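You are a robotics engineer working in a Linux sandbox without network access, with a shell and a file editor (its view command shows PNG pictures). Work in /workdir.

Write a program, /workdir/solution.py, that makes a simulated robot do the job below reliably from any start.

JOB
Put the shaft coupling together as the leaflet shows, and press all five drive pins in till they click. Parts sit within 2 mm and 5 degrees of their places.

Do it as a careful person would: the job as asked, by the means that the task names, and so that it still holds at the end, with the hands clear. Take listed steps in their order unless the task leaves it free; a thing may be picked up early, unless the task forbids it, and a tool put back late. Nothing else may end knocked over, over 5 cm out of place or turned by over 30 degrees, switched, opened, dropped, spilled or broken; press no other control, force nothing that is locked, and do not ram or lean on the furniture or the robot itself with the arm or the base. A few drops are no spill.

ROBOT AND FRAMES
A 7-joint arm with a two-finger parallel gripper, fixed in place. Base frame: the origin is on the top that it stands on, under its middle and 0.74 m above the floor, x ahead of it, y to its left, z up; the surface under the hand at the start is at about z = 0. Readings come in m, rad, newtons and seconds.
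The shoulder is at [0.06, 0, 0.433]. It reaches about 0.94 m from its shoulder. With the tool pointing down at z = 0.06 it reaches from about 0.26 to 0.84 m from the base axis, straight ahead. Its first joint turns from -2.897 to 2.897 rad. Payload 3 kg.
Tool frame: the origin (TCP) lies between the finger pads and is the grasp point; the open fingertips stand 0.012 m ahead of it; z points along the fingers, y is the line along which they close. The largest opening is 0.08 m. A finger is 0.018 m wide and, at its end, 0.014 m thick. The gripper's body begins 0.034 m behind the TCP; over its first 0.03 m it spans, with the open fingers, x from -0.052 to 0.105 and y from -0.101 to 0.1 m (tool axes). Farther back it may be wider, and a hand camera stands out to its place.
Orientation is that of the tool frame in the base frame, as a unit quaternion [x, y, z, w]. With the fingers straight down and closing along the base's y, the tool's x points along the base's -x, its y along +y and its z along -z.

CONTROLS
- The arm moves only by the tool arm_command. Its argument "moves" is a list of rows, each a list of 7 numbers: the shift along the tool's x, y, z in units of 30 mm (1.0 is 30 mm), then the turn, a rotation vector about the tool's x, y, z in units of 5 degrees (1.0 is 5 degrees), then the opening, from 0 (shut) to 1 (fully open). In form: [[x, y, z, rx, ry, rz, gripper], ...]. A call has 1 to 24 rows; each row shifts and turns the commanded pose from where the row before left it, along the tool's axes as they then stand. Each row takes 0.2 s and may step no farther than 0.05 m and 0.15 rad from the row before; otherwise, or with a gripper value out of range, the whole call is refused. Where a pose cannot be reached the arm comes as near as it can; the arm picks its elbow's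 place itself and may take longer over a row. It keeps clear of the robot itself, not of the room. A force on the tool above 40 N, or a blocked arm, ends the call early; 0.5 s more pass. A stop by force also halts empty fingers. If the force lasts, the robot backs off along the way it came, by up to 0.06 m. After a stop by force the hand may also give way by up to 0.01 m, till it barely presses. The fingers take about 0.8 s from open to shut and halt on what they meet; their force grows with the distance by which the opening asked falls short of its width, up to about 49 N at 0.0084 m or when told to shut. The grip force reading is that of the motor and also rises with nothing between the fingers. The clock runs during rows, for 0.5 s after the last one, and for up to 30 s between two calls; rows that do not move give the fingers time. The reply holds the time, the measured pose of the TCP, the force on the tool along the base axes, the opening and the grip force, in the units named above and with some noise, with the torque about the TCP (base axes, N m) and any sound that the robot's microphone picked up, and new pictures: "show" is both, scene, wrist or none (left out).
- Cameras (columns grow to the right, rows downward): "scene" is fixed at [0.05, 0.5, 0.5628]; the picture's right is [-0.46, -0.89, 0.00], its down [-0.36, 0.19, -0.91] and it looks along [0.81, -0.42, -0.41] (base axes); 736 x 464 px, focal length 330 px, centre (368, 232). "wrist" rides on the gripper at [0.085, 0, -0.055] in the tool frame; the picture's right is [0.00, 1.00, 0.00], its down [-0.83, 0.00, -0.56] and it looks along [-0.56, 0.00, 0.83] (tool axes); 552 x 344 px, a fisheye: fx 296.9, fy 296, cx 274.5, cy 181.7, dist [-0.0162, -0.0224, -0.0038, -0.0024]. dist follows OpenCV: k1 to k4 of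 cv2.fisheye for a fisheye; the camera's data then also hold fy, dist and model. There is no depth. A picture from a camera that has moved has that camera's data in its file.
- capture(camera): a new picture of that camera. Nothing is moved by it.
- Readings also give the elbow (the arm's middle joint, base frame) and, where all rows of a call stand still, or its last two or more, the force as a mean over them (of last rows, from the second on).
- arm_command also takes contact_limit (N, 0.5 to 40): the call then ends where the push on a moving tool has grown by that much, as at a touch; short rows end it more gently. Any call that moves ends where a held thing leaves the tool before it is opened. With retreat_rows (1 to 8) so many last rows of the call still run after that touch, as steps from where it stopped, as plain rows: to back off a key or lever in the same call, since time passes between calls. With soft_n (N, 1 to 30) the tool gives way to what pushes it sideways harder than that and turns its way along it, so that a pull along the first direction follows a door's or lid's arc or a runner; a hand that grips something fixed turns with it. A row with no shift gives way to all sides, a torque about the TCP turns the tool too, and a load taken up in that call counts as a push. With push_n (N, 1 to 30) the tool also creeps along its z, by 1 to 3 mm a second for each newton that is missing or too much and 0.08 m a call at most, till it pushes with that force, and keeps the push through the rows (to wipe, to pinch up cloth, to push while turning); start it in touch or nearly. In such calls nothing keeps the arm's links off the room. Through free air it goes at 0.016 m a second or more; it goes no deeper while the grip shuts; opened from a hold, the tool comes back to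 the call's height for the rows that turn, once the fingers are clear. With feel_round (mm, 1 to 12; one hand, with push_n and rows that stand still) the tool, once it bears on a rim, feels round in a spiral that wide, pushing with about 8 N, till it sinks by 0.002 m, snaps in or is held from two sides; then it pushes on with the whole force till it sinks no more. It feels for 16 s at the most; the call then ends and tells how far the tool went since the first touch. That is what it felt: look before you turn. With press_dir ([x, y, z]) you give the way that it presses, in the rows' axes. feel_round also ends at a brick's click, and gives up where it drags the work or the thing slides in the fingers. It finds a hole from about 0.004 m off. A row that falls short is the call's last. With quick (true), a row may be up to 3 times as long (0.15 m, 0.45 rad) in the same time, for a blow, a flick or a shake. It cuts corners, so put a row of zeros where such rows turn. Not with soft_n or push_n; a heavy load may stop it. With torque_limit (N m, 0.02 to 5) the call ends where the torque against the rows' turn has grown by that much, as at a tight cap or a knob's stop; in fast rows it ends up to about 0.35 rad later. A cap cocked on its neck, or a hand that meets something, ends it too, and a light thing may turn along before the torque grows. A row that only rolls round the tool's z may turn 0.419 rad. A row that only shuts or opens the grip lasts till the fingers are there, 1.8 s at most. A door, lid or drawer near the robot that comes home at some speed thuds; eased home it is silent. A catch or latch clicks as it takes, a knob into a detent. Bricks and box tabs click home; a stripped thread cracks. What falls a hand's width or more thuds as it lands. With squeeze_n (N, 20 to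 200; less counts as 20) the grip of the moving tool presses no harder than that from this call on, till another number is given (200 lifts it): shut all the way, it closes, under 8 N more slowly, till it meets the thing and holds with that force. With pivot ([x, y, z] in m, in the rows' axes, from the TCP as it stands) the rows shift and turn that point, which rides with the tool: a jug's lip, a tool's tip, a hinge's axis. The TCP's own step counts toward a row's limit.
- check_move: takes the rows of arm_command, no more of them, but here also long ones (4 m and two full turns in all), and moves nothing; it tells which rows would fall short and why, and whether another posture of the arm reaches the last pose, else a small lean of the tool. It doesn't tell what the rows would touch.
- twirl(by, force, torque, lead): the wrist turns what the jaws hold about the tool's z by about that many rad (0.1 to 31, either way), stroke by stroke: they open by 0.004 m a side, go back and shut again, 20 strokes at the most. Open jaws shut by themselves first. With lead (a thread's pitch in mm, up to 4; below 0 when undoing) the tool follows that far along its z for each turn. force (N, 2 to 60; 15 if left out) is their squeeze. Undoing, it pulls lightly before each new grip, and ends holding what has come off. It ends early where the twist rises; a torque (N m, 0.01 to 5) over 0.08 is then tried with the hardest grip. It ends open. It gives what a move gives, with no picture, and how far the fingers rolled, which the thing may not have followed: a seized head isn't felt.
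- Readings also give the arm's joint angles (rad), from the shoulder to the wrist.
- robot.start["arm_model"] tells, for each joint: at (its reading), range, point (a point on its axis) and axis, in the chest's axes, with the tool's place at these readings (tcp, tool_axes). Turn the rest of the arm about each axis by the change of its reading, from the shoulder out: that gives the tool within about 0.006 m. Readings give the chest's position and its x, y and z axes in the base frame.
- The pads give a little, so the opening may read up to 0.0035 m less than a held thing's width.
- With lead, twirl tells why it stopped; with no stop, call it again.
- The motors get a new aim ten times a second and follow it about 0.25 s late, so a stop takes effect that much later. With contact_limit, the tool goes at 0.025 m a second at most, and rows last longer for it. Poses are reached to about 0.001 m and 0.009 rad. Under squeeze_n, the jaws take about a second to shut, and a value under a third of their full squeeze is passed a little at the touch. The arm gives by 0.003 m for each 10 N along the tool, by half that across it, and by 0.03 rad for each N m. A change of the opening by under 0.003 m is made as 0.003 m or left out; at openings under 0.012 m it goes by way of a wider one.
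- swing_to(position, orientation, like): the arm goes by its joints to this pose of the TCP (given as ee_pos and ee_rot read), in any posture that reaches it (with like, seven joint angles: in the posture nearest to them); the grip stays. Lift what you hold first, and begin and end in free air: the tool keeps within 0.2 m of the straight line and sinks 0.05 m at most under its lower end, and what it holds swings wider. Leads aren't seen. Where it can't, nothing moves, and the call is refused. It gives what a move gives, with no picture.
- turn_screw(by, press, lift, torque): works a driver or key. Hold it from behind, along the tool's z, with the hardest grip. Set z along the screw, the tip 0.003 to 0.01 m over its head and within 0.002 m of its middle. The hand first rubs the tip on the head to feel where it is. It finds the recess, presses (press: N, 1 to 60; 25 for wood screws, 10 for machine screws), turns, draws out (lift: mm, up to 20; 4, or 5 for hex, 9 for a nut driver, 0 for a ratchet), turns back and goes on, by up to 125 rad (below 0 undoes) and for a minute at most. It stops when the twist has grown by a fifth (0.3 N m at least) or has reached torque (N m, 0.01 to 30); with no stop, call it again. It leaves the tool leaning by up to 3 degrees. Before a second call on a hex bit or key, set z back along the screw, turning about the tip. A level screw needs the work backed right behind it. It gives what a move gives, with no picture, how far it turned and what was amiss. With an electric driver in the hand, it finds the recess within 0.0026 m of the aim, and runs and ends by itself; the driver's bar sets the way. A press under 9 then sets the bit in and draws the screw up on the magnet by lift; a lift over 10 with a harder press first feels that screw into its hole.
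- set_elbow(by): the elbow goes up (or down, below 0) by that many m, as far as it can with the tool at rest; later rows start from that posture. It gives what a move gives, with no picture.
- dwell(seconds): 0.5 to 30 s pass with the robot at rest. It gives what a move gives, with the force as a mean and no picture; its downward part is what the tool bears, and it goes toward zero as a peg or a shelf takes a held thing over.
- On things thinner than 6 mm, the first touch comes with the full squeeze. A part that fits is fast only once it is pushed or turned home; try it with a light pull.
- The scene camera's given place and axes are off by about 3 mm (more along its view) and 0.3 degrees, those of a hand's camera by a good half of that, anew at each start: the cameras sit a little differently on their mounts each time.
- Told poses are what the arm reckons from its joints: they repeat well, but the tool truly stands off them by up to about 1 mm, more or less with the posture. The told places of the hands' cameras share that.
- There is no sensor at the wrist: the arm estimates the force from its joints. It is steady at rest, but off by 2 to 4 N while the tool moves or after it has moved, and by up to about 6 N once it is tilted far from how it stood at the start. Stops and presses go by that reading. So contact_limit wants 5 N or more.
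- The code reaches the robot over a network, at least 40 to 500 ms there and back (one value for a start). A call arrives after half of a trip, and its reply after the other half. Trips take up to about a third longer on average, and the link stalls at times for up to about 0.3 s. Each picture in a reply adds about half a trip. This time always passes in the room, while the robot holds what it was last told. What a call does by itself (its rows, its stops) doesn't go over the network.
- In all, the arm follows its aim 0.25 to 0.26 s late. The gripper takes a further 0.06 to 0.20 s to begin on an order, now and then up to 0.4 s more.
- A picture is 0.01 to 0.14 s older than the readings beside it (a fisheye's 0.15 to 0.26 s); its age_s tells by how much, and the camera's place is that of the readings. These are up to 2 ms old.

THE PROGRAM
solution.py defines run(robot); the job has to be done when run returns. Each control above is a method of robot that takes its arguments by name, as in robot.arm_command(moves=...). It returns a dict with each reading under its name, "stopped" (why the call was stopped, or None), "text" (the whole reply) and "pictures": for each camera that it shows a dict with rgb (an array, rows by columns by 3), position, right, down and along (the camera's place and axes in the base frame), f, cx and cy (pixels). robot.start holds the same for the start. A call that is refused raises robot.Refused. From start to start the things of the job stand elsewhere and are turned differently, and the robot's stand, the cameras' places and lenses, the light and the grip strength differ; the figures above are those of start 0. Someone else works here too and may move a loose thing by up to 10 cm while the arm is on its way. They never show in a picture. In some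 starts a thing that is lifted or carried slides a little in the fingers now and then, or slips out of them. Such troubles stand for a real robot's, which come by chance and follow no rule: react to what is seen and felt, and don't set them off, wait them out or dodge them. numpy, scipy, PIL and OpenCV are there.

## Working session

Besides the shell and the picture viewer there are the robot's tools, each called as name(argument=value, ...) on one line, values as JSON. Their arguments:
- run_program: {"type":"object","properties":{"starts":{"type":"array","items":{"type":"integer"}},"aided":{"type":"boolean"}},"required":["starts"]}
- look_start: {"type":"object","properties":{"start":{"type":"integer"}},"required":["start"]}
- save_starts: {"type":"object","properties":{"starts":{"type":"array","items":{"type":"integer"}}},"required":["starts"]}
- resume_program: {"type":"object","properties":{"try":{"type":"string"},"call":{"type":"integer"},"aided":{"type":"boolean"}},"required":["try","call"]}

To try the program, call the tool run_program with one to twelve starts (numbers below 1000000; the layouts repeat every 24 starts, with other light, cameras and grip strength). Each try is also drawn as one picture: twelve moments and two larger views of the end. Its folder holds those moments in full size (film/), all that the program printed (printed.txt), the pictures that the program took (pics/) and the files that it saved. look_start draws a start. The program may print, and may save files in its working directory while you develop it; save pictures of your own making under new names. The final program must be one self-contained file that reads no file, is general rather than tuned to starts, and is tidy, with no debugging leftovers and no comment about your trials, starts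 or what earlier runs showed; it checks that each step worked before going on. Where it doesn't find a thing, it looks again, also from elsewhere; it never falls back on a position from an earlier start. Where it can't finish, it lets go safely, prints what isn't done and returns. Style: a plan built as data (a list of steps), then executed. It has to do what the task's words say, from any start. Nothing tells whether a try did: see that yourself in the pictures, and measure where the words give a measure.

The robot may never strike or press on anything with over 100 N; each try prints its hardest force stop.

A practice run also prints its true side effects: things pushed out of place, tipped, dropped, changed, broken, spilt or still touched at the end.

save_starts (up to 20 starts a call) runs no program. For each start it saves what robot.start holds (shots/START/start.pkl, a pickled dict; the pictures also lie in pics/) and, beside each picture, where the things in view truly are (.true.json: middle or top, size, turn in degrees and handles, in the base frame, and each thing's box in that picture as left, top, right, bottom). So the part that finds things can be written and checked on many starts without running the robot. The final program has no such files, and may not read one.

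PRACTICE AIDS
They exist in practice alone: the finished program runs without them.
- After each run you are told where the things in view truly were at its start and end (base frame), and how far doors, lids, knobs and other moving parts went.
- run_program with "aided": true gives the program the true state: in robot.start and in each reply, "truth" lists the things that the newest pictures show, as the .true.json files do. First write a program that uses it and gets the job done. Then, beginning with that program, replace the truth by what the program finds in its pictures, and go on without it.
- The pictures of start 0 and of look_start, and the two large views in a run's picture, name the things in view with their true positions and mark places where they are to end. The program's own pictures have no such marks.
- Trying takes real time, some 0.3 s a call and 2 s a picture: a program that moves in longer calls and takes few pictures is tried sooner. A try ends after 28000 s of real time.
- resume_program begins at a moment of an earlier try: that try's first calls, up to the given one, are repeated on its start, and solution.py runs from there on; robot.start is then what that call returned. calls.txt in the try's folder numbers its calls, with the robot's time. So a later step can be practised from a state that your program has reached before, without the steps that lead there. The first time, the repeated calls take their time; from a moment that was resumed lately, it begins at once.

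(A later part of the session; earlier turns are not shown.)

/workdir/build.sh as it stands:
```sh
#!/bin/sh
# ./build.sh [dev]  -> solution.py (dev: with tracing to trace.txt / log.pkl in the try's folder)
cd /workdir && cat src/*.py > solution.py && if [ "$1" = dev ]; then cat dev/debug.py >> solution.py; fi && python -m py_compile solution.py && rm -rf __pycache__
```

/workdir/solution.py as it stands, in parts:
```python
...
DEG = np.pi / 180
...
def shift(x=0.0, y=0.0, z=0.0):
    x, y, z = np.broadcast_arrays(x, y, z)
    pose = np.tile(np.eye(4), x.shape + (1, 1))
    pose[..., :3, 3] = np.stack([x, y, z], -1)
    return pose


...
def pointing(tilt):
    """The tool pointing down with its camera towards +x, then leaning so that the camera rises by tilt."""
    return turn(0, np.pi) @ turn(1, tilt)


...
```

```bash
cd /workdir && ./build.sh && diff dev/solution_030.py solution.py; awk 'length>120' solution.py
```

```text
13a14
> from scipy.spatial.distance import cdist
109c110
<     def skin(self):
---
>     def skin(self, count=16):
111c112
<         rings = [ring(r, z, 16) for r, z0, z1, _ in self.drums for z in (z0, z1)]
---
>         rings = [ring(r, z, count) for r, z0, z1, _ in self.drums for z in (z0, z1)]
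487a489
>     tries: int = 5          # how many of the best places are refined
537c539
<                      np.arange(0, 180, 3) * DEG, 0.004, 0.55),
---
>                      np.arange(0, 180, 3) * DEG, 0.004, 0.55, tries=30),
635c637
<             score, place = max((self.climb(pattern, seed) for seed in seeds[:5]), key=lambda found: found[0])
---
>             score, place = max((self.climb(pattern, seed) for seed in seeds[:pattern.tries]), key=lambda pair: pair[0])
639c641,642
<             self.blank(apply(pose, LEAFLET_SKIN if pattern.kind == "leaflet" else SHAPES[pattern.kind].skin()))
---
>             skin = LEAFLET_SKIN if pattern.kind == "leaflet" else SHAPES[pattern.kind].skin()
>             self.blank(apply(pose, skin), 3 if pattern.kind == "bush" else 1)   # a bush's fringe could pass for another
655a659,686
> def find_under_flange(kind, views, steel, known):
>     """The pose of a part beside the steel half's hub, whose colour shows past the known things; None if none does."""
>     search, shape = Search(views), SHAPES[kind]
>     for thing in known:
>         for part in [Shape(drums=[drum]) for drum in thing.shape.drums] or [thing.shape]:
>             search.blank(apply(thing.pose, part.skin(40)), 2)
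>     evidence = [mask * (3 * view.classes[PATTERNS[kind].colour] - 2) for view, mask in zip(views, search.masks)]
>     body = np.vstack([ring(0.75 * radius, z, 6) for radius, z0, z1, _ in shape.drums
>                       for z in np.linspace(z0 + 0.002, z1 - 0.002, int((z1 - z0) / 0.01) + 1)])
> 
>     def best(places, rest):
>         points = apply(spot(*places.T) @ rest, body)
>         scores = sum(sample(image, view.project(points)).mean(1) for view, image in zip(views, evidence))
>         scores[distance_to(steel.shape, apply(inverse(steel.pose), points)).min(1) < 0] = -np.inf
>         return scores.max(), places[scores.argmax()]
> 
>     places = np.vstack([ring(radius, 0, 72, centre=steel.pose[:2, 3]) for radius in np.arange(0.037, 0.068, 0.004)])
>     finds = []
>     for rest, yaws in [(laid_down(kind), 24)] + [(np.eye(4), 1)] * (kind == "bush"):
>         for yaw in np.arange(yaws) * 15 * DEG:
>             score, place = best(places + yaw * UP, rest)
>             for stride in (0.002, 0.001, 0.001):
>                 score, place = best(place + stride * lattice([0, -1, 1], [0, -1, 1], [0, -50, 50]), rest)
>             finds.append((score, spot(*place) @ rest))
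>     score, pose = max(finds, key=lambda find: find[0])
>     return pose if score > 0.1 else None
> 
> 
987a1019,1020
> SHOVE = 0.04        # how far the coupling is pushed to get it off a thing
> SHOVE_OPENING = 0.03
1211a1245,1268
>     def shove(self, steel, thing):
>         """How to push the coupling by its rim off a thing under its flange: (stance, last pose, displacement)."""
>         riders, rated = self.bench.riders(steel), []
>         rest = replace(self.bench, things=[other for other in self.bench.things if other not in riders])
>         tilt, body = np.array([10, 20, 30, 40]) * DEG, np.vstack([finger_spheres(SHOVE_OPENING), HAND_SPHERES])
>         for swerve in np.array([0, 20, -20, 40, -40, 60, -60]) * DEG:
>             frame = spot(*steel.pose[:2, 3], heading(steel.middle - thing.middle) + swerve)
>             step = shift(*SHOVE * frame[:3, 0])
>             touching = frame @ shift(-0.064 - 0.008 * np.sin(tilt), 0, 0.029 + finger_drop(tilt)) @ pointing(tilt)
>             skin = apply(step @ steel.pose, steel.shape.skin())
>             if rest.distance(skin, thing).min() < 0.005 or map_lookup(rest.inland, skin[:, :2]).min() < 0.02:
>                 continue
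>             ends = step @ touching
>             extra = np.where(rest.room(ends, body)[0] > 0.002, self.postures(ends, touching)[1], np.inf)
>             stances = self.stances(shift(*-0.012 * frame[:3, 0]) @ touching, 0.04, SHOVE_OPENING, extra=extra)
>             later = replace(rest, things=rest.things + [replace(rider, pose=step @ rider.pose) for rider in riders])
>             rated += [(stance.cost + min(Planner(later, self.arm).awkwardness(thing), 20.0) + 2 * abs(swerve),
>                        stance, ends[stance.index], step) for stance in stances[:1]]
>             if rated and rated[-1][0] < 5.0:
>                 break
>         if not rated:
>             raise Setback(f"no way to push the coupling off the {thing.kind}")
>         return min(rated, key=lambda option: option[0])[1:]
> 
1324a1382,1383
> LOW_LOOKS = np.array([shift(reach, 0, height) @ pointing(lean * DEG) for reach, height, lean in     # under the flange
>                       [(0.11, 0.065, -20), (0.11, 0.060, -8), (0.14, 0.080, -12), (0.11, 0.060, 2)]])
1329c1388
< TOUCH_N, INSERT_N, NUDGE_N, PRESS_N = 12, 10, 18, 37
---
> TOUCH_N, INSERT_N, NUDGE_N, SHOVE_N, PRESS_N = 12, 10, 18, 32, 37
1442c1501,1503
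<             return search.find(pattern, most, lambda at: map_lookup(bench.inland, at) > 0.02)
---
>             tall = bench.posts[(bench.posts[:, 2] > 0.1) & (pattern.kind == "pin"), :2]  # dark spots there mislead
>             return search.find(pattern, most, lambda at: (map_lookup(bench.inland, at) > 0.02)
>                                & (cdist(at, tall) > 0.045).all(1))
1499a1561,1574
>     def look_under(self):
>         """Views from low down, all round the steel half."""
>         self.arm.set_jaws(FULL_OPENING)
>         body, views = np.vstack([finger_spheres(FULL_OPENING), HAND_SPHERES]), []
>         for azimuth in np.arange(0, 360, 45) + 15 * (self.surveys % 3):
>             tools = spot(*self.steel.pose[:2, 3], azimuth * DEG) @ LOW_LOOKS
>             joints, cost = self.planner.postures(tools, tools)
>             usable = (cost < 4.0) & (self.bench.room(tools, body)[0] > 0.015)
>             if usable.any():
>                 with suppress(Impasse):
>                     self.travel(joints[usable.argmax()])
>                     views.append(self.view())
>         return views
> 
1654a1730,1755
>     def under_flange(self, thing):
>         x, y, z = thing.middle - self.steel.pose[:3, 3]
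>         return np.hypot(x, y) < 0.06 and z < 0.02
> 
>     def uncover(self, kind):
>         """Look under the flange for a part of this kind, and push the coupling off it; False if none shows there."""
>         views = self.look_down_on(self.steel, 1)
>         self.bench.relocate(self.top, self.fit_level(self.top, views, 0.012, 8 * DEG))
>         known = [thing for thing in self.bench.things if not self.under_flange(thing) or thing.kind != kind]
>         pose = find_under_flange(kind, views + self.look_under(), self.steel, known)
>         if pose is None:
>             return False
>         self.bench.things = known + [Thing(kind, pose)]
>         stance, end, step = self.planner.shove(self.steel, self.bench.things[-1])
>         self.arm.set_jaws(SHOVE_OPENING)
>         self.hover(stance)
>         self.lower(stance.work, (stance.lift, 0.0))
>         stuck = self.arm.move(end, stride=0.003, contact_limit=SHOVE_N)
>         self.bench.relocate(self.steel, step @ self.steel.pose)
>         self.arm.glide(shift(*-0.3 * step[:3, 3]) @ self.arm.tool, stride=0.004)
>         self.withdraw(stance.lift)
>         if stuck:
>             raise Setback("the coupling doesn't slide")
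>         self.bench.relocate(self.top, self.fit_half(self.top, self.look_down_on(self.steel, 1)))
>         return True
> 
1771a1873,1874
>             if kind in ("bush", "pin") and all(map(self.under_flange, waiting)) and self.uncover(kind):
>                 continue
```

```bash
cd /workdir && cat > /tmp/ed7.py <<'EOF'
p='/workdir/src/60_plan.py'; s=open(p).read()
s=s.replace('''SHOVE = 0.04        # how far the coupling is pushed to get it off a thing
SHOVE_OPENING = 0.03
''','''SHOVE, SHOVE_OPENING = 0.04, 0.03   # how far the coupling is pushed to get it off a thing, and the jaws for that
''')
open(p,'w').write(s)
p='/workdir/src/70_job.py'; s=open(p).read()
s=s.replace('''LOW_LOOKS = np.array([shift(reach, 0, height) @ pointing(lean * DEG) for reach, height, lean in     # under the flange
                      [(0.11, 0.065, -20), (0.11, 0.060, -8), (0.14, 0.080, -12), (0.11, 0.060, 2)]])
''','''LOW_LOOKS = np.array([  # tool poses for seeing under the flange, the best first
    shift(reach, 0, height) @ pointing(lean * DEG)
    for reach, height, lean in [(0.11, 0.065, -20), (0.11, 0.060, -8), (0.14, 0.080, -12), (0.11, 0.060, 2)]])
''')
s=s.replace('''            tall = bench.posts[(bench.posts[:, 2] > 0.1) & (pattern.kind == "pin"), :2]  # dark spots there mislead
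''','''            # Dark patches on tall things can pass for pins.
            tall = bench.posts[(bench.posts[:, 2] > 0.1) & (pattern.kind == "pin"), :2]
''')
open(p,'w').write(s)
EOF
python /tmp/ed7.py; ./build.sh; awk 'length>120' solution.py; cp solution.py dev/solution_037.py; md5sum solution.py
```

```text
601593b87a2580232b9af820a276bc47  solution.py
```

run_program(starts=[96,97,98,99,100,101,102,103,104,105,106,107])

```text
start 96: the program ran to its end; ended at 4390 s after 1245 calls; force stops 1, the hardest at 40 N; side effects: none; picture: runs/037_start96/film.png
truly, at the start (base frame, m): steel coupling half middle [0.753, 0.28, 0.023], turned 139.0 degrees; centring plug middle [0.27, -0.181, 0.02], turned 89.0 degrees; alloy coupling half middle [0.312, 0.0, 0.019], turned -111.0 degrees; buffer bush middle [0.377, 0.092, 0.01], turned -165.0 degrees; buffer bush middle [0.705, 0.443, 0.01], turned 36.0 degrees; buffer bush middle [0.503, 0.343, 0.01], turned -159.0 degrees; buffer bush middle [0.749, 0.121, 0.01], turned 23.0 degrees; buffer bush middle [0.669, 0.184, 0.01], turned 114.0 degrees; drive pin middle [0.757, 0.054, 0.008], turned -41.0 degrees; drive pin middle [0.435, 0.027, 0.008], turned 176.0 degrees; drive pin middle [0.538, -0.159, 0.008], turned -60.0 degrees; drive pin middle [0.506, -0.062, 0.008], turned -65.0 degrees; drive pin middle [0.481, -0.222, 0.008], turned 24.0 degrees; pin block middle [0.502, -0.127, 0.013], turned -134.0 degrees; shaft coupling leaflet middle [0.802, -0.085, 0.133], turned -136.0 degrees
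truly, at the end (base frame, m): steel coupling half middle [0.753, 0.28, 0.023], turned 138.0 degrees; centring plug middle [0.27, -0.181, 0.02], turned 89.0 degrees; alloy coupling half middle [0.312, 0.0, 0.019], turned -111.0 degrees; buffer bush middle [0.769, 0.317, 0.04], turned 11.0 degrees; buffer bush middle [0.8, 0.424, 0.01], turned 35.0 degrees; buffer bush middle [0.723, 0.307, 0.04], turned -171.0 degrees; buffer bush middle [0.718, 0.26, 0.04], turned 30.0 degrees; buffer bush middle [0.761, 0.241, 0.04], turned 109.0 degrees; drive pin middle [0.757, 0.054, 0.008], turned -41.0 degrees; drive pin middle [0.435, 0.027, 0.008], turned 176.0 degrees; drive pin middle [0.506, -0.062, 0.008], turned -65.0 degrees; paint marker middle [1.122, 0.218, 0.007], turned -160.0 degrees
put bush 4 into a pocket: the bush isn't where it was
put bush 5 into a pocket: the bush doesn't get to its place
put bush 5 into a pocket: the bush doesn't get to its place
put bush 5 into a pocket: the bush doesn't get to its place
put bush 5 into a pocket: the bush doesn't get to its place
put bush 5 into a pocket: the bush doesn't get to its place
put bush 5 into a pocket: the bush doesn't get to its place
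put bush 5 into a pocket: the bush doesn't get to its place
put bush 5 into a pocket: the bush doesn't get to its place
put bush 5 into a pocket: the bush doesn't get to its place
Not done: put bush 5 into a pocket; put the plug into the bore; put the alloy half on, keyway over keyway; set pin 1 into its hole; press pin 1 till it clicks; set pin 2 into its hole; press pin 2 till it clicks; set pin 3 into its hole; press pin 3 till it clicks; set pin 4 into its hole; press pin 4 till it clicks; set pin 5 into its hole; press pin 5 till it clicks; move clear

start 97: the program ran to its end; ended at 823 s after 467 calls; force stops 2, the hardest at 40 N; side effects: none; picture: runs/037_start97/film.png
truly, at the start (base frame, m): steel coupling half middle [0.627, 0.287, 0.023], turned -78.0 degrees; centring plug middle [0.364, -0.087, 0.02], turned 69.0 degrees; alloy coupling half middle [0.193, -0.052, 0.019], turned 45.0 degrees; buffer bush middle [0.688, 0.176, 0.01], turned -50.0 degrees; buffer bush middle [0.561, -0.034, 0.01], turned -79.0 degrees; buffer bush middle [0.498, 0.059, 0.01], turned -42.0 degrees; buffer bush middle [0.294, 0.033, 0.01], turned -100.0 degrees; buffer bush middle [0.437, 0.002, 0.01], turned -66.0 degrees; drive pin middle [0.67, 0.034, 0.008], turned -7.0 degrees; drive pin middle [0.492, -0.221, 0.008], turned 26.0 degrees; drive pin middle [0.405, -0.276, 0.008], turned -32.0 degrees; drive pin middle [0.268, -0.004, 0.008], turned -158.0 degrees; drive pin middle [0.548, -0.091, 0.008], turned 62.0 degrees; shaft coupling leaflet middle [0.692, -0.197, 0.133], turned -135.0 degrees; pin block middle [0.382, -0.226, 0.013], turned -135.0 degrees
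truly, at the end (base frame, m): steel coupling half middle [0.627, 0.287, 0.023], turned -78.0 degrees; centring plug middle [0.628, 0.287, 0.048], turned 114.0 degrees; alloy coupling half middle [0.628, 0.287, 0.069], turned -78.0 degrees; drive pin middle [0.644, 0.323, 0.052], turned -79.0 degrees; drive pin middle [0.636, 0.247, 0.052], turned -95.0 degrees; drive pin middle [0.593, 0.267, 0.052], turned -141.0 degrees; drive pin middle [0.598, 0.313, 0.052], turned 141.0 degrees; drive pin middle [0.667, 0.282, 0.052], turned -50.0 degrees
The coupling is assembled and all five pins have clicked.

start 98: the program ran to its end; ended at 1594 s after 548 calls; force stops 0; side effects: none; picture: runs/037_start98/film.png
truly, at the start (base frame, m): steel coupling half middle [0.587, 0.093, 0.023], turned 136.0 degrees; centring plug middle [0.404, -0.007, 0.02], turned -150.0 degrees; alloy coupling half middle [0.219, -0.06, 0.019], turned 131.0 degrees; buffer bush middle [0.701, 0.275, 0.01], turned -171.0 degrees; buffer bush middle [0.491, -0.027, 0.01], turned -52.0 degrees; buffer bush middle [0.442, 0.383, 0.01], turned 53.0 degrees; buffer bush middle [0.437, 0.248, 0.01], turned 75.0 degrees; buffer bush middle [0.493, 0.061, 0.01], turned -180.0 degrees; drive pin middle [0.706, 0.125, 0.008], turned 134.0 degrees; drive pin middle [0.422, 0.093, 0.008], turned 69.0 degrees; drive pin middle [0.385, -0.081, 0.008], turned 139.0 degrees; drive pin middle [0.381, 0.059, 0.008], turned 48.0 degrees; drive pin middle [0.455, -0.278, 0.008], turned 22.0 degrees; shaft coupling leaflet middle [0.728, -0.135, 0.133], turned -135.0 degrees; pin block middle [0.417, -0.191, 0.013], turned -135.0 degrees
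truly, at the end (base frame, m): steel coupling half middle [0.587, 0.093, 0.023], turned 136.0 degrees; centring plug middle [0.587, 0.093, 0.048], turned -115.0 degrees; alloy coupling half middle [0.543, -0.008, 0.041], turned 149.0 degrees; buffer bush middle [0.604, 0.129, 0.04], turned -176.0 degrees; buffer bush middle [0.558, 0.121, 0.04], turned -36.0 degrees; buffer bush middle [0.626, 0.088, 0.04], turned 20.0 degrees; buffer bush middle [0.593, 0.054, 0.04], turned 50.0 degrees; buffer bush middle [0.551, 0.075, 0.04], turned 173.0 degrees; drive pin middle [0.706, 0.125, 0.008], turned 134.0 degrees; drive pin middle [0.422, 0.093, 0.008], turned 69.0 degrees; drive pin middle [0.385, -0.081, 0.008], turned 139.0 degrees; drive pin middle [0.381, 0.059, 0.008], turned 48.0 degrees; drive pin middle [0.455, -0.278, 0.008], turned 22.0 degrees; shaft coupling leaflet middle [0.728, -0.135, 0.133], turned -135.0 degrees; pin block middle [0.417, -0.191, 0.013], turned -135.0 degrees
put bush 3 into a pocket: the bush isn't between the fingers
put the plug into the bore: the arm was stopped: the held thing left the tool; the commanded pose is now the measured one
put the alloy half on, keyway over keyway: the alloy isn't between the fingers
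put the alloy half on, keyway over keyway: no alloy in sight
put the alloy half on, keyway over keyway: no alloy in sight
put the alloy half on, keyway over keyway: the alloy isn't where it was
put the alloy half on, keyway over keyway: no alloy in sight
put the alloy half on, keyway over keyway: no alloy in sight
put the alloy half on, keyway over keyway: the alloy isn't where it was
put the alloy half on, keyway over keyway: no alloy in sight
put the alloy half on, keyway over keyway: no alloy in sight
Not done: put the alloy half on, keyway over keyway; set pin 1 into its hole; press pin 1 till it clicks; set pin 2 into its hole; press pin 2 till it clicks; set pin 3 into its hole; press pin 3 till it clicks; set pin 4 into its hole; press pin 4 till it clicks; set pin 5 into its hole; press pin 5 till it clicks; move clear

start 99: the program ran to its end; ended at 905 s after 533 calls; force stops 0; side effects: none; picture: runs/037_start99/film.png
truly, at the start (base frame, m): steel coupling half middle [0.349, 0.47, 0.023], turned -84.0 degrees; centring plug middle [0.233, 0.547, 0.02], turned 5.0 degrees; alloy coupling half middle [0.25, 0.154, 0.019], turned 10.0 degrees; buffer bush middle [0.424, 0.608, 0.01], turned 114.0 degrees; buffer bush middle [0.488, 0.667, 0.01], turned -107.0 degrees; buffer bush middle [0.4, 0.748, 0.01], turned -10.0 degrees; buffer bush middle [0.232, 0.619, 0.01], turned 138.0 degrees; buffer bush middle [0.228, 0.7, 0.01], turned 62.0 degrees; drive pin middle [0.461, 0.556, 0.008], turned 35.0 degrees; drive pin middle [0.497, 0.112, 0.008], turned -68.0 degrees; drive pin middle [0.313, 0.289, 0.008], turned 169.0 degrees; drive pin middle [0.478, 0.054, 0.008], turned 74.0 degrees; drive pin middle [0.304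, 0.244, 0.008], turned -69.0 degrees
truly, at the end (base frame, m): steel coupling half middle [0.349, 0.47, 0.023], turned -85.0 degrees; centring plug middle [0.349, 0.47, 0.048], turned 11.0 degrees; alloy coupling half middle [0.349, 0.47, 0.069], turned -85.0 degrees; drive pin middle [0.352, 0.43, 0.052], turned -52.0 degrees; drive pin middle [0.388, 0.461, 0.052], turned -36.0 degrees; drive pin middle [0.322, 0.5, 0.052], turned 116.0 degrees; drive pin middle [0.369, 0.505, 0.052], turned 57.0 degrees; drive pin middle [0.312, 0.454, 0.052], turned -156.0 degrees; shaft coupling leaflet middle [0.636, 0.42, 0.133], turned -90.0 degrees; pin block middle [0.421, 0.178, 0.013], turned -84.0 degrees
set pin 5 into its hole: the arm was stopped: stopped in row 3: the held thing left the tool; the commanded pose is now the measured one
The coupling is assembled and all five pins have clicked.

start 100: the program ran to its end; ended at 839 s after 452 calls; force stops 0; side effects: none; picture: runs/037_start100/film.png
truly, at the start (base frame, m): steel coupling half middle [0.413, 0.374, 0.023], turned -176.0 degrees; centring plug middle [0.308, 0.285, 0.02], turned -137.0 degrees; alloy coupling half middle [0.213, 0.036, 0.019], turned -103.0 degrees; buffer bush middle [0.157, 0.51, 0.01], turned 176.0 degrees; buffer bush middle [0.458, 0.624, 0.01], turned -133.0 degrees; buffer bush middle [0.235, 0.33, 0.01], turned -87.0 degrees; buffer bush middle [0.323, 0.525, 0.01], turned -27.0 degrees; buffer bush middle [0.335, 0.654, 0.01], turned -167.0 degrees; drive pin middle [0.263, 0.158, 0.008], turned -39.0 degrees; drive pin middle [0.303, 0.437, 0.008], turned 24.0 degrees; drive pin middle [0.195, 0.257, 0.008], turned -114.0 degrees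; drive pin middle [0.527, 0.038, 0.008], turned -14.0 degrees; drive pin middle [0.367, 0.04, 0.008], turned -103.0 degrees; shaft coupling leaflet middle [0.611, 0.335, 0.133], turned -94.0 degrees
truly, at the end (base frame, m): steel coupling half middle [0.413, 0.374, 0.023], turned -176.0 degrees; centring plug middle [0.413, 0.375, 0.048], turned -142.0 degrees; alloy coupling half middle [0.413, 0.374, 0.069], turned -176.0 degrees; drive pin middle [0.444, 0.4, 0.052], turned 42.0 degrees; drive pin middle [0.373, 0.371, 0.052], turned -155.0 degrees; drive pin middle [0.447, 0.353, 0.052], turned -44.0 degrees; drive pin middle [0.398, 0.411, 0.052], turned 105.0 degrees; drive pin middle [0.404, 0.336, 0.052], turned -75.0 degrees; shaft coupling leaflet middle [0.611, 0.335, 0.133], turned -94.0 degrees; pin block middle [0.43, 0.11, 0.013], turned -90.0 degrees
The coupling is assembled and all five pins have clicked.

start 101: the program ran to its end; ended at 1429 s after 468 calls; force stops 0; side effects: none; picture: runs/037_start101/film.png
truly, at the start (base frame, m): steel coupling half middle [0.313, 0.407, 0.023], turned 146.0 degrees; centring plug middle [0.18, 0.4, 0.02], turned 142.0 degrees; alloy coupling half middle [0.237, 0.228, 0.019], turned 9.0 degrees; buffer bush middle [0.265, 0.737, 0.01], turned 38.0 degrees; buffer bush middle [0.392, 0.542, 0.01], turned 124.0 degrees; buffer bush middle [0.152, 0.63, 0.01], turned 162.0 degrees; buffer bush middle [0.391, 0.59, 0.01], turned -3.0 degrees; buffer bush middle [0.247, 0.674, 0.01], turned -34.0 degrees; drive pin middle [0.267, 0.532, 0.008], turned -134.0 degrees; drive pin middle [0.198, 0.498, 0.008], turned 121.0 degrees; drive pin middle [0.451, 0.362,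 0.008], turned 131.0 degrees; drive pin middle [0.335, 0.192, 0.008], turned 36.0 degrees; drive pin middle [0.433, 0.06, 0.008], turned -118.0 degrees; shaft coupling leaflet middle [0.579, 0.4, 0.133], turned -90.0 degrees; pin block middle [0.38, 0.16, 0.013], turned -90.0 degrees
truly, at the end (base frame, m): steel coupling half middle [0.313, 0.407, 0.023], turned 147.0 degrees; centring plug middle [0.313, 0.407, 0.048], turned 139.0 degrees; alloy coupling half middle [0.286, 0.313, 0.044], turned 62.0 degrees; buffer bush middle [0.353, 0.409, 0.04], turned -157.0 degrees; buffer bush middle [0.282, 0.382, 0.04], turned 131.0 degrees; buffer bush middle [0.324, 0.446, 0.04], turned 140.0 degrees; buffer bush middle [0.327, 0.37, 0.04], turned -7.0 degrees; buffer bush middle [0.28, 0.429, 0.04], turned -49.0 degrees; drive pin middle [0.267, 0.532, 0.008], turned -134.0 degrees; drive pin middle [0.198, 0.498, 0.008], turned 121.0 degrees; drive pin middle [0.451, 0.362, 0.008], turned 131.0 degrees; drive pin middle [0.335, 0.192, 0.008], turned 36.0 degrees; drive pin middle [0.433, 0.06, 0.008], turned -118.0 degrees; shaft coupling leaflet middle [0.579, 0.4, 0.133], turned -90.0 degrees; pin block middle [0.38, 0.16, 0.013], turned -90.0 degrees
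put bush 1 into a pocket: the bush isn't between the fingers
put the alloy half on, keyway over keyway: the arm was stopped: the held thing left the tool; the commanded pose is now the measured one
put the alloy half on, keyway over keyway: the alloy isn't where it was
put the alloy half on, keyway over keyway: no alloy in sight
put the alloy half on, keyway over keyway: no alloy in sight
put the alloy half on, keyway over keyway: the alloy isn't where it was
put the alloy half on, keyway over keyway: no alloy in sight
put the alloy half on, keyway over keyway: no alloy in sight
put the alloy half on, keyway over keyway: the alloy isn't where it was
put the alloy half on, keyway over keyway: no alloy in sight
Not done: put the alloy half on, keyway over keyway; set pin 1 into its hole; press pin 1 till it clicks; set pin 2 into its hole; press pin 2 till it clicks; set pin 3 into its hole; press pin 3 till it clicks; set pin 4 into its hole; press pin 4 till it clicks; set pin 5 into its hole; press pin 5 till it clicks; move clear

start 102: the program ran to its end; ended at 1012 s after 513 calls; force stops 1, the hardest at 40 N; side effects: none; picture: runs/037_start102/film.png
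truly, at the start (base frame, m): steel coupling half middle [0.683, 0.176, 0.023], turned -77.0 degrees; centring plug middle [0.494, 0.061, 0.02], turned 67.0 degrees; alloy coupling half middle [0.325, -0.094, 0.019], turned -133.0 degrees; buffer bush middle [0.457, 0.012, 0.01], turned -171.0 degrees; buffer bush middle [0.765, 0.291, 0.01], turned 101.0 degrees; buffer bush middle [0.854, 0.151, 0.01], turned 74.0 degrees; buffer bush middle [0.571, 0.111, 0.01], turned -48.0 degrees; buffer bush middle [0.547, 0.275, 0.01], turned -147.0 degrees; drive pin middle [0.457, 0.082, 0.008], turned 30.0 degrees; drive pin middle [0.412, 0.051, 0.008], turned 7.0 degrees; drive pin middle [0.541, 0.014, 0.008], turned -107.0 degrees; drive pin middle [0.251, -0.209, 0.008], turned -146.0 degrees; drive pin middle [0.342, -0.295, 0.008], turned 116.0 degrees
truly, at the end (base frame, m): steel coupling half middle [0.683, 0.176, 0.023], turned -78.0 degrees; centring plug middle [0.683, 0.176, 0.048], turned 91.0 degrees; alloy coupling half middle [0.683, 0.176, 0.069], turned -78.0 degrees; drive pin middle [0.653, 0.202, 0.052], turned 165.0 degrees; drive pin middle [0.699, 0.213, 0.052], turned -121.0 degrees; drive pin middle [0.723, 0.172, 0.052], turned -16.0 degrees; drive pin middle [0.649, 0.156, 0.052], turned -76.0 degrees; drive pin middle [0.692, 0.137, 0.052], turned -76.0 degrees; shaft coupling leaflet middle [0.714, -0.153, 0.133], turned -131.0 degrees
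set pin 4 into its hole: the pin isn't between the fingers
The coupling is assembled and all five pins have clicked.

start 103: the program ran to its end; ended at 887 s after 450 calls; force stops 1, the hardest at 40 N; side effects: none; picture: runs/037_start103/film.png
truly, at the start (base frame, m): steel coupling half middle [0.468, 0.255, 0.023], turned 141.0 degrees; centring plug middle [0.536, 0.047, 0.02], turned 30.0 degrees; alloy coupling half middle [0.269, -0.098, 0.019], turned -83.0 degrees; buffer bush middle [0.624, 0.162, 0.01], turned 177.0 degrees; buffer bush middle [0.737, 0.385, 0.01], turned 54.0 degrees; buffer bush middle [0.702, 0.234, 0.01], turned 22.0 degrees; buffer bush middle [0.79, 0.236, 0.01], turned 81.0 degrees; buffer bush middle [0.7, 0.141, 0.01], turned -85.0 degrees; drive pin middle [0.477, -0.054, 0.008], turned 33.0 degrees; drive pin middle [0.333, -0.211, 0.008], turned -144.0 degrees; drive pin middle [0.532, -0.164, 0.008], turned 67.0 degrees; drive pin middle [0.386, 0.066, 0.008], turned -144.0 degrees; drive pin middle [0.476, -0.237, 0.008], turned -56.0 degrees; pin block middle [0.488, -0.12, 0.013], turned -135.0 degrees; shaft coupling leaflet middle [0.81, -0.086, 0.133], turned -135.0 degrees
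truly, at the end (base frame, m): steel coupling half middle [0.468, 0.255, 0.023], turned 141.0 degrees; centring plug middle [0.468, 0.255, 0.048], turned 50.0 degrees; alloy coupling half middle [0.468, 0.255, 0.069], turned 142.0 degrees; drive pin middle [0.508, 0.253, 0.052], turned -70.0 degrees; drive pin middle [0.437, 0.28, 0.052], turned 168.0 degrees; drive pin middle [0.482, 0.292, 0.052], turned 51.0 degrees; drive pin middle [0.435, 0.233, 0.052], turned -120.0 degrees; drive pin middle [0.479, 0.216, 0.052], turned -48.0 degrees; pin block middle [0.488, -0.12, 0.013], turned -135.0 degrees
The coupling is assembled and all five pins have clicked.

start 104: the program ran to its end; ended at 846 s after 493 calls; force stops 1, the hardest at 40 N; side effects: none; picture: runs/037_start104/film.png
truly, at the start (base frame, m): steel coupling half middle [0.201, 0.47, 0.023], turned -35.0 degrees; centring plug middle [0.343, 0.221, 0.02], turned 69.0 degrees; alloy coupling half middle [0.219, 0.12, 0.019], turned 148.0 degrees; buffer bush middle [0.458, 0.66, 0.01], turned -29.0 degrees; buffer bush middle [0.436, 0.565, 0.01], turned 42.0 degrees; buffer bush middle [0.307, 0.641, 0.01], turned -96.0 degrees; buffer bush middle [0.342, 0.398, 0.01], turned -71.0 degrees; buffer bush middle [0.488, 0.566, 0.01], turned -110.0 degrees; drive pin middle [0.21, 0.356, 0.008], turned -75.0 degrees; drive pin middle [0.379, 0.581, 0.008], turned 159.0 degrees; drive pin middle [0.427, 0.462, 0.008], turned 28.0 degrees; drive pin middle [0.499, 0.262, 0.008], turned 72.0 degrees; drive pin middle [0.384, 0.024, 0.008], turned -43.0 degrees
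truly, at the end (base frame, m): steel coupling half middle [0.201, 0.47, 0.023], turned -35.0 degrees; centring plug middle [0.201, 0.47, 0.048], turned 104.0 degrees; alloy coupling half middle [0.201, 0.47, 0.069], turned -35.0 degrees; drive pin middle [0.234, 0.447, 0.052], turned -3.0 degrees; drive pin middle [0.161, 0.469, 0.052], turned 14.0 degrees; drive pin middle [0.189, 0.432, 0.052], turned -67.0 degrees; drive pin middle [0.233, 0.494, 0.052], turned 33.0 degrees; drive pin middle [0.188, 0.508, 0.052], turned 111.0 degrees; pin block middle [0.43, 0.21, 0.013], turned -90.0 degrees
The coupling is assembled and all five pins have clicked.

start 105: the program ran to its end; ended at 1222 s after 598 calls; force stops 0; side effects: none; picture: runs/037_start105/film.png
truly, at the start (base frame, m): steel coupling half middle [0.474, 0.268, 0.023], turned 86.0 degrees; centring plug middle [0.605, 0.179, 0.02], turned -47.0 degrees; alloy coupling half middle [0.868, 0.127, 0.019], turned -114.0 degrees; buffer bush middle [0.411, 0.377, 0.01], turned -46.0 degrees; buffer bush middle [0.209, 0.212, 0.01], turned 22.0 degrees; buffer bush middle [0.305, -0.018, 0.01], turned 77.0 degrees; buffer bush middle [0.213, 0.335, 0.01], turned -97.0 degrees; buffer bush middle [0.277, 0.133, 0.01], turned -153.0 degrees; drive pin middle [0.488, 0.131, 0.008], turned -140.0 degrees; drive pin middle [0.723, 0.188, 0.008], turned -38.0 degrees; drive pin middle [0.627, 0.384, 0.008], turned 84.0 degrees; drive pin middle [0.621, 0.305, 0.008], turned -70.0 degrees; drive pin middle [0.747, 0.267, 0.008], turned 47.0 degrees; shaft coupling leaflet middle [0.469, 0.517, 0.133], turned -1.0 degrees
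truly, at the end (base frame, m): steel coupling half middle [0.474, 0.268, 0.023], turned 86.0 degrees; centring plug middle [0.474, 0.268, 0.048], turned -36.0 degrees; alloy coupling half middle [0.474, 0.268, 0.069], turned 86.0 degrees; drive pin middle [0.448, 0.237, 0.052], turned -151.0 degrees; drive pin middle [0.477, 0.308, 0.052], turned 66.0 degrees; drive pin middle [0.513, 0.277, 0.052], turned 17.0 degrees; drive pin middle [0.495, 0.234, 0.052], turned -33.0 degrees; drive pin middle [0.437, 0.283, 0.052], turned -135.0 degrees; shaft coupling leaflet middle [0.469, 0.517, 0.133], turned -1.0 degrees; pin block middle [0.762, 0.345, 0.013], turned 4.0 degrees
put bush 5 into a pocket: the arm was stopped: the held thing left the tool; the commanded pose is now the measured one
set pin 2 into its hole: the arm was stopped: stopped in row 1: the held thing left the tool; the commanded pose is now the measured one
set pin 3 into its hole: the arm was stopped: stopped in row 3: the held thing left the tool; the commanded pose is now the measured one
The coupling is assembled and all five pins have clicked.

start 106: the program ran to its end; ended at 1195 s after 602 calls; force stops 1, the hardest at 40 N; side effects: none; picture: runs/037_start106/film.png
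truly, at the start (base frame, m): steel coupling half middle [0.254, 0.378, 0.023], turned -98.0 degrees; centring plug middle [0.095, 0.382, 0.02], turned -109.0 degrees; alloy coupling half middle [0.243, 0.077, 0.019], turned -9.0 degrees; buffer bush middle [0.393, 0.715, 0.01], turned -163.0 degrees; buffer bush middle [0.318, 0.612, 0.01], turned -132.0 degrees; buffer bush middle [0.283, 0.727, 0.01], turned 85.0 degrees; buffer bush middle [0.163, 0.655, 0.01], turned -84.0 degrees; buffer bush middle [0.054, 0.597, 0.01], turned 144.0 degrees; drive pin middle [0.395, 0.556, 0.008], turned -74.0 degrees; drive pin middle [0.456, 0.326, 0.008], turned -29.0 degrees; drive pin middle [0.473, 0.184, 0.008], turned -102.0 degrees; drive pin middle [0.414, 0.377, 0.008], turned 167.0 degrees; drive pin middle [0.437, 0.077, 0.008], turned -10.0 degrees; pin block middle [0.38, 0.21, 0.013], turned -90.0 degrees; shaft coupling leaflet middle [0.579, 0.45, 0.133], turned -90.0 degrees
truly, at the end (base frame, m): steel coupling half middle [0.254, 0.378, 0.023], turned -98.0 degrees; centring plug middle [0.254, 0.378, 0.048], turned -131.0 degrees; alloy coupling half middle [0.254, 0.379, 0.069], turned -98.0 degrees; drive pin middle [0.215, 0.371, 0.052], turned -176.0 degrees; drive pin middle [0.249, 0.339, 0.052], turned -90.0 degrees; drive pin middle [0.29, 0.361, 0.052], turned 54.0 degrees; drive pin middle [0.235, 0.414, 0.052], turned 87.0 degrees; drive pin middle [0.282, 0.407, 0.052], turned 78.0 degrees; pin block middle [0.38, 0.21, 0.013], turned -90.0 degrees; shaft coupling leaflet middle [0.579, 0.45, 0.133], turned -90.0 degrees
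set pin 1 into its hole: the arm was stopped: stopped in row 1: the held thing left the tool; the commanded pose is now the measured one
set pin 4 into its hole: the arm was stopped: stopped in row 4: the held thing left the tool; the commanded pose is now the measured one
The coupling is assembled and all five pins have clicked.

start 107: the program ran to its end; ended at 953 s after 505 calls; force stops 1, the hardest at 40 N; side effects: none; picture: runs/037_start107/film.png
truly, at the start (base frame, m): steel coupling half middle [0.179, 0.431, 0.023], turned 89.0 degrees; centring plug middle [0.316, 0.288, 0.02], turned -56.0 degrees; alloy coupling half middle [0.232, 0.115, 0.019], turned 38.0 degrees; buffer bush middle [0.31, 0.459, 0.01], turned -143.0 degrees; buffer bush middle [0.365, 0.374, 0.01], turned -75.0 degrees; buffer bush middle [0.295, 0.61, 0.01], turned -106.0 degrees; buffer bush middle [0.4, 0.27, 0.01], turned 174.0 degrees; buffer bush middle [0.185, 0.653, 0.01], turned -139.0 degrees; drive pin middle [0.419, 0.452, 0.008], turned 150.0 degrees; drive pin middle [0.349, -0.083, 0.008], turned -19.0 degrees; drive pin middle [0.137, 0.272, 0.008], turned -177.0 degrees; drive pin middle [0.446, 0.356, 0.008], turned 34.0 degrees; drive pin middle [0.47, -0.056, 0.008], turned 54.0 degrees; shaft coupling leaflet middle [0.579, 0.3, 0.133], turned -90.0 degrees; pin block middle [0.38, 0.051, 0.013], turned -81.0 degrees
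truly, at the end (base frame, m): steel coupling half middle [0.179, 0.431, 0.023], turned 89.0 degrees; centring plug middle [0.179, 0.431, 0.048], turned -46.0 degrees; alloy coupling half middle [0.179, 0.431, 0.069], turned 89.0 degrees; drive pin middle [0.155, 0.399, 0.052], turned 58.0 degrees; drive pin middle [0.202, 0.398, 0.052], turned -43.0 degrees; drive pin middle [0.18, 0.471, 0.052], turned -10.0 degrees; drive pin middle [0.217, 0.443, 0.052], turned 28.0 degrees; drive pin middle [0.141, 0.444, 0.052], turned -24.0 degrees; shaft coupling leaflet middle [0.579, 0.3, 0.133], turned -90.0 degrees
set pin 2 into its hole: the arm was stopped: the held thing left the tool; the commanded pose is now the measured one
The coupling is assembled and all five pins have clicked.
```

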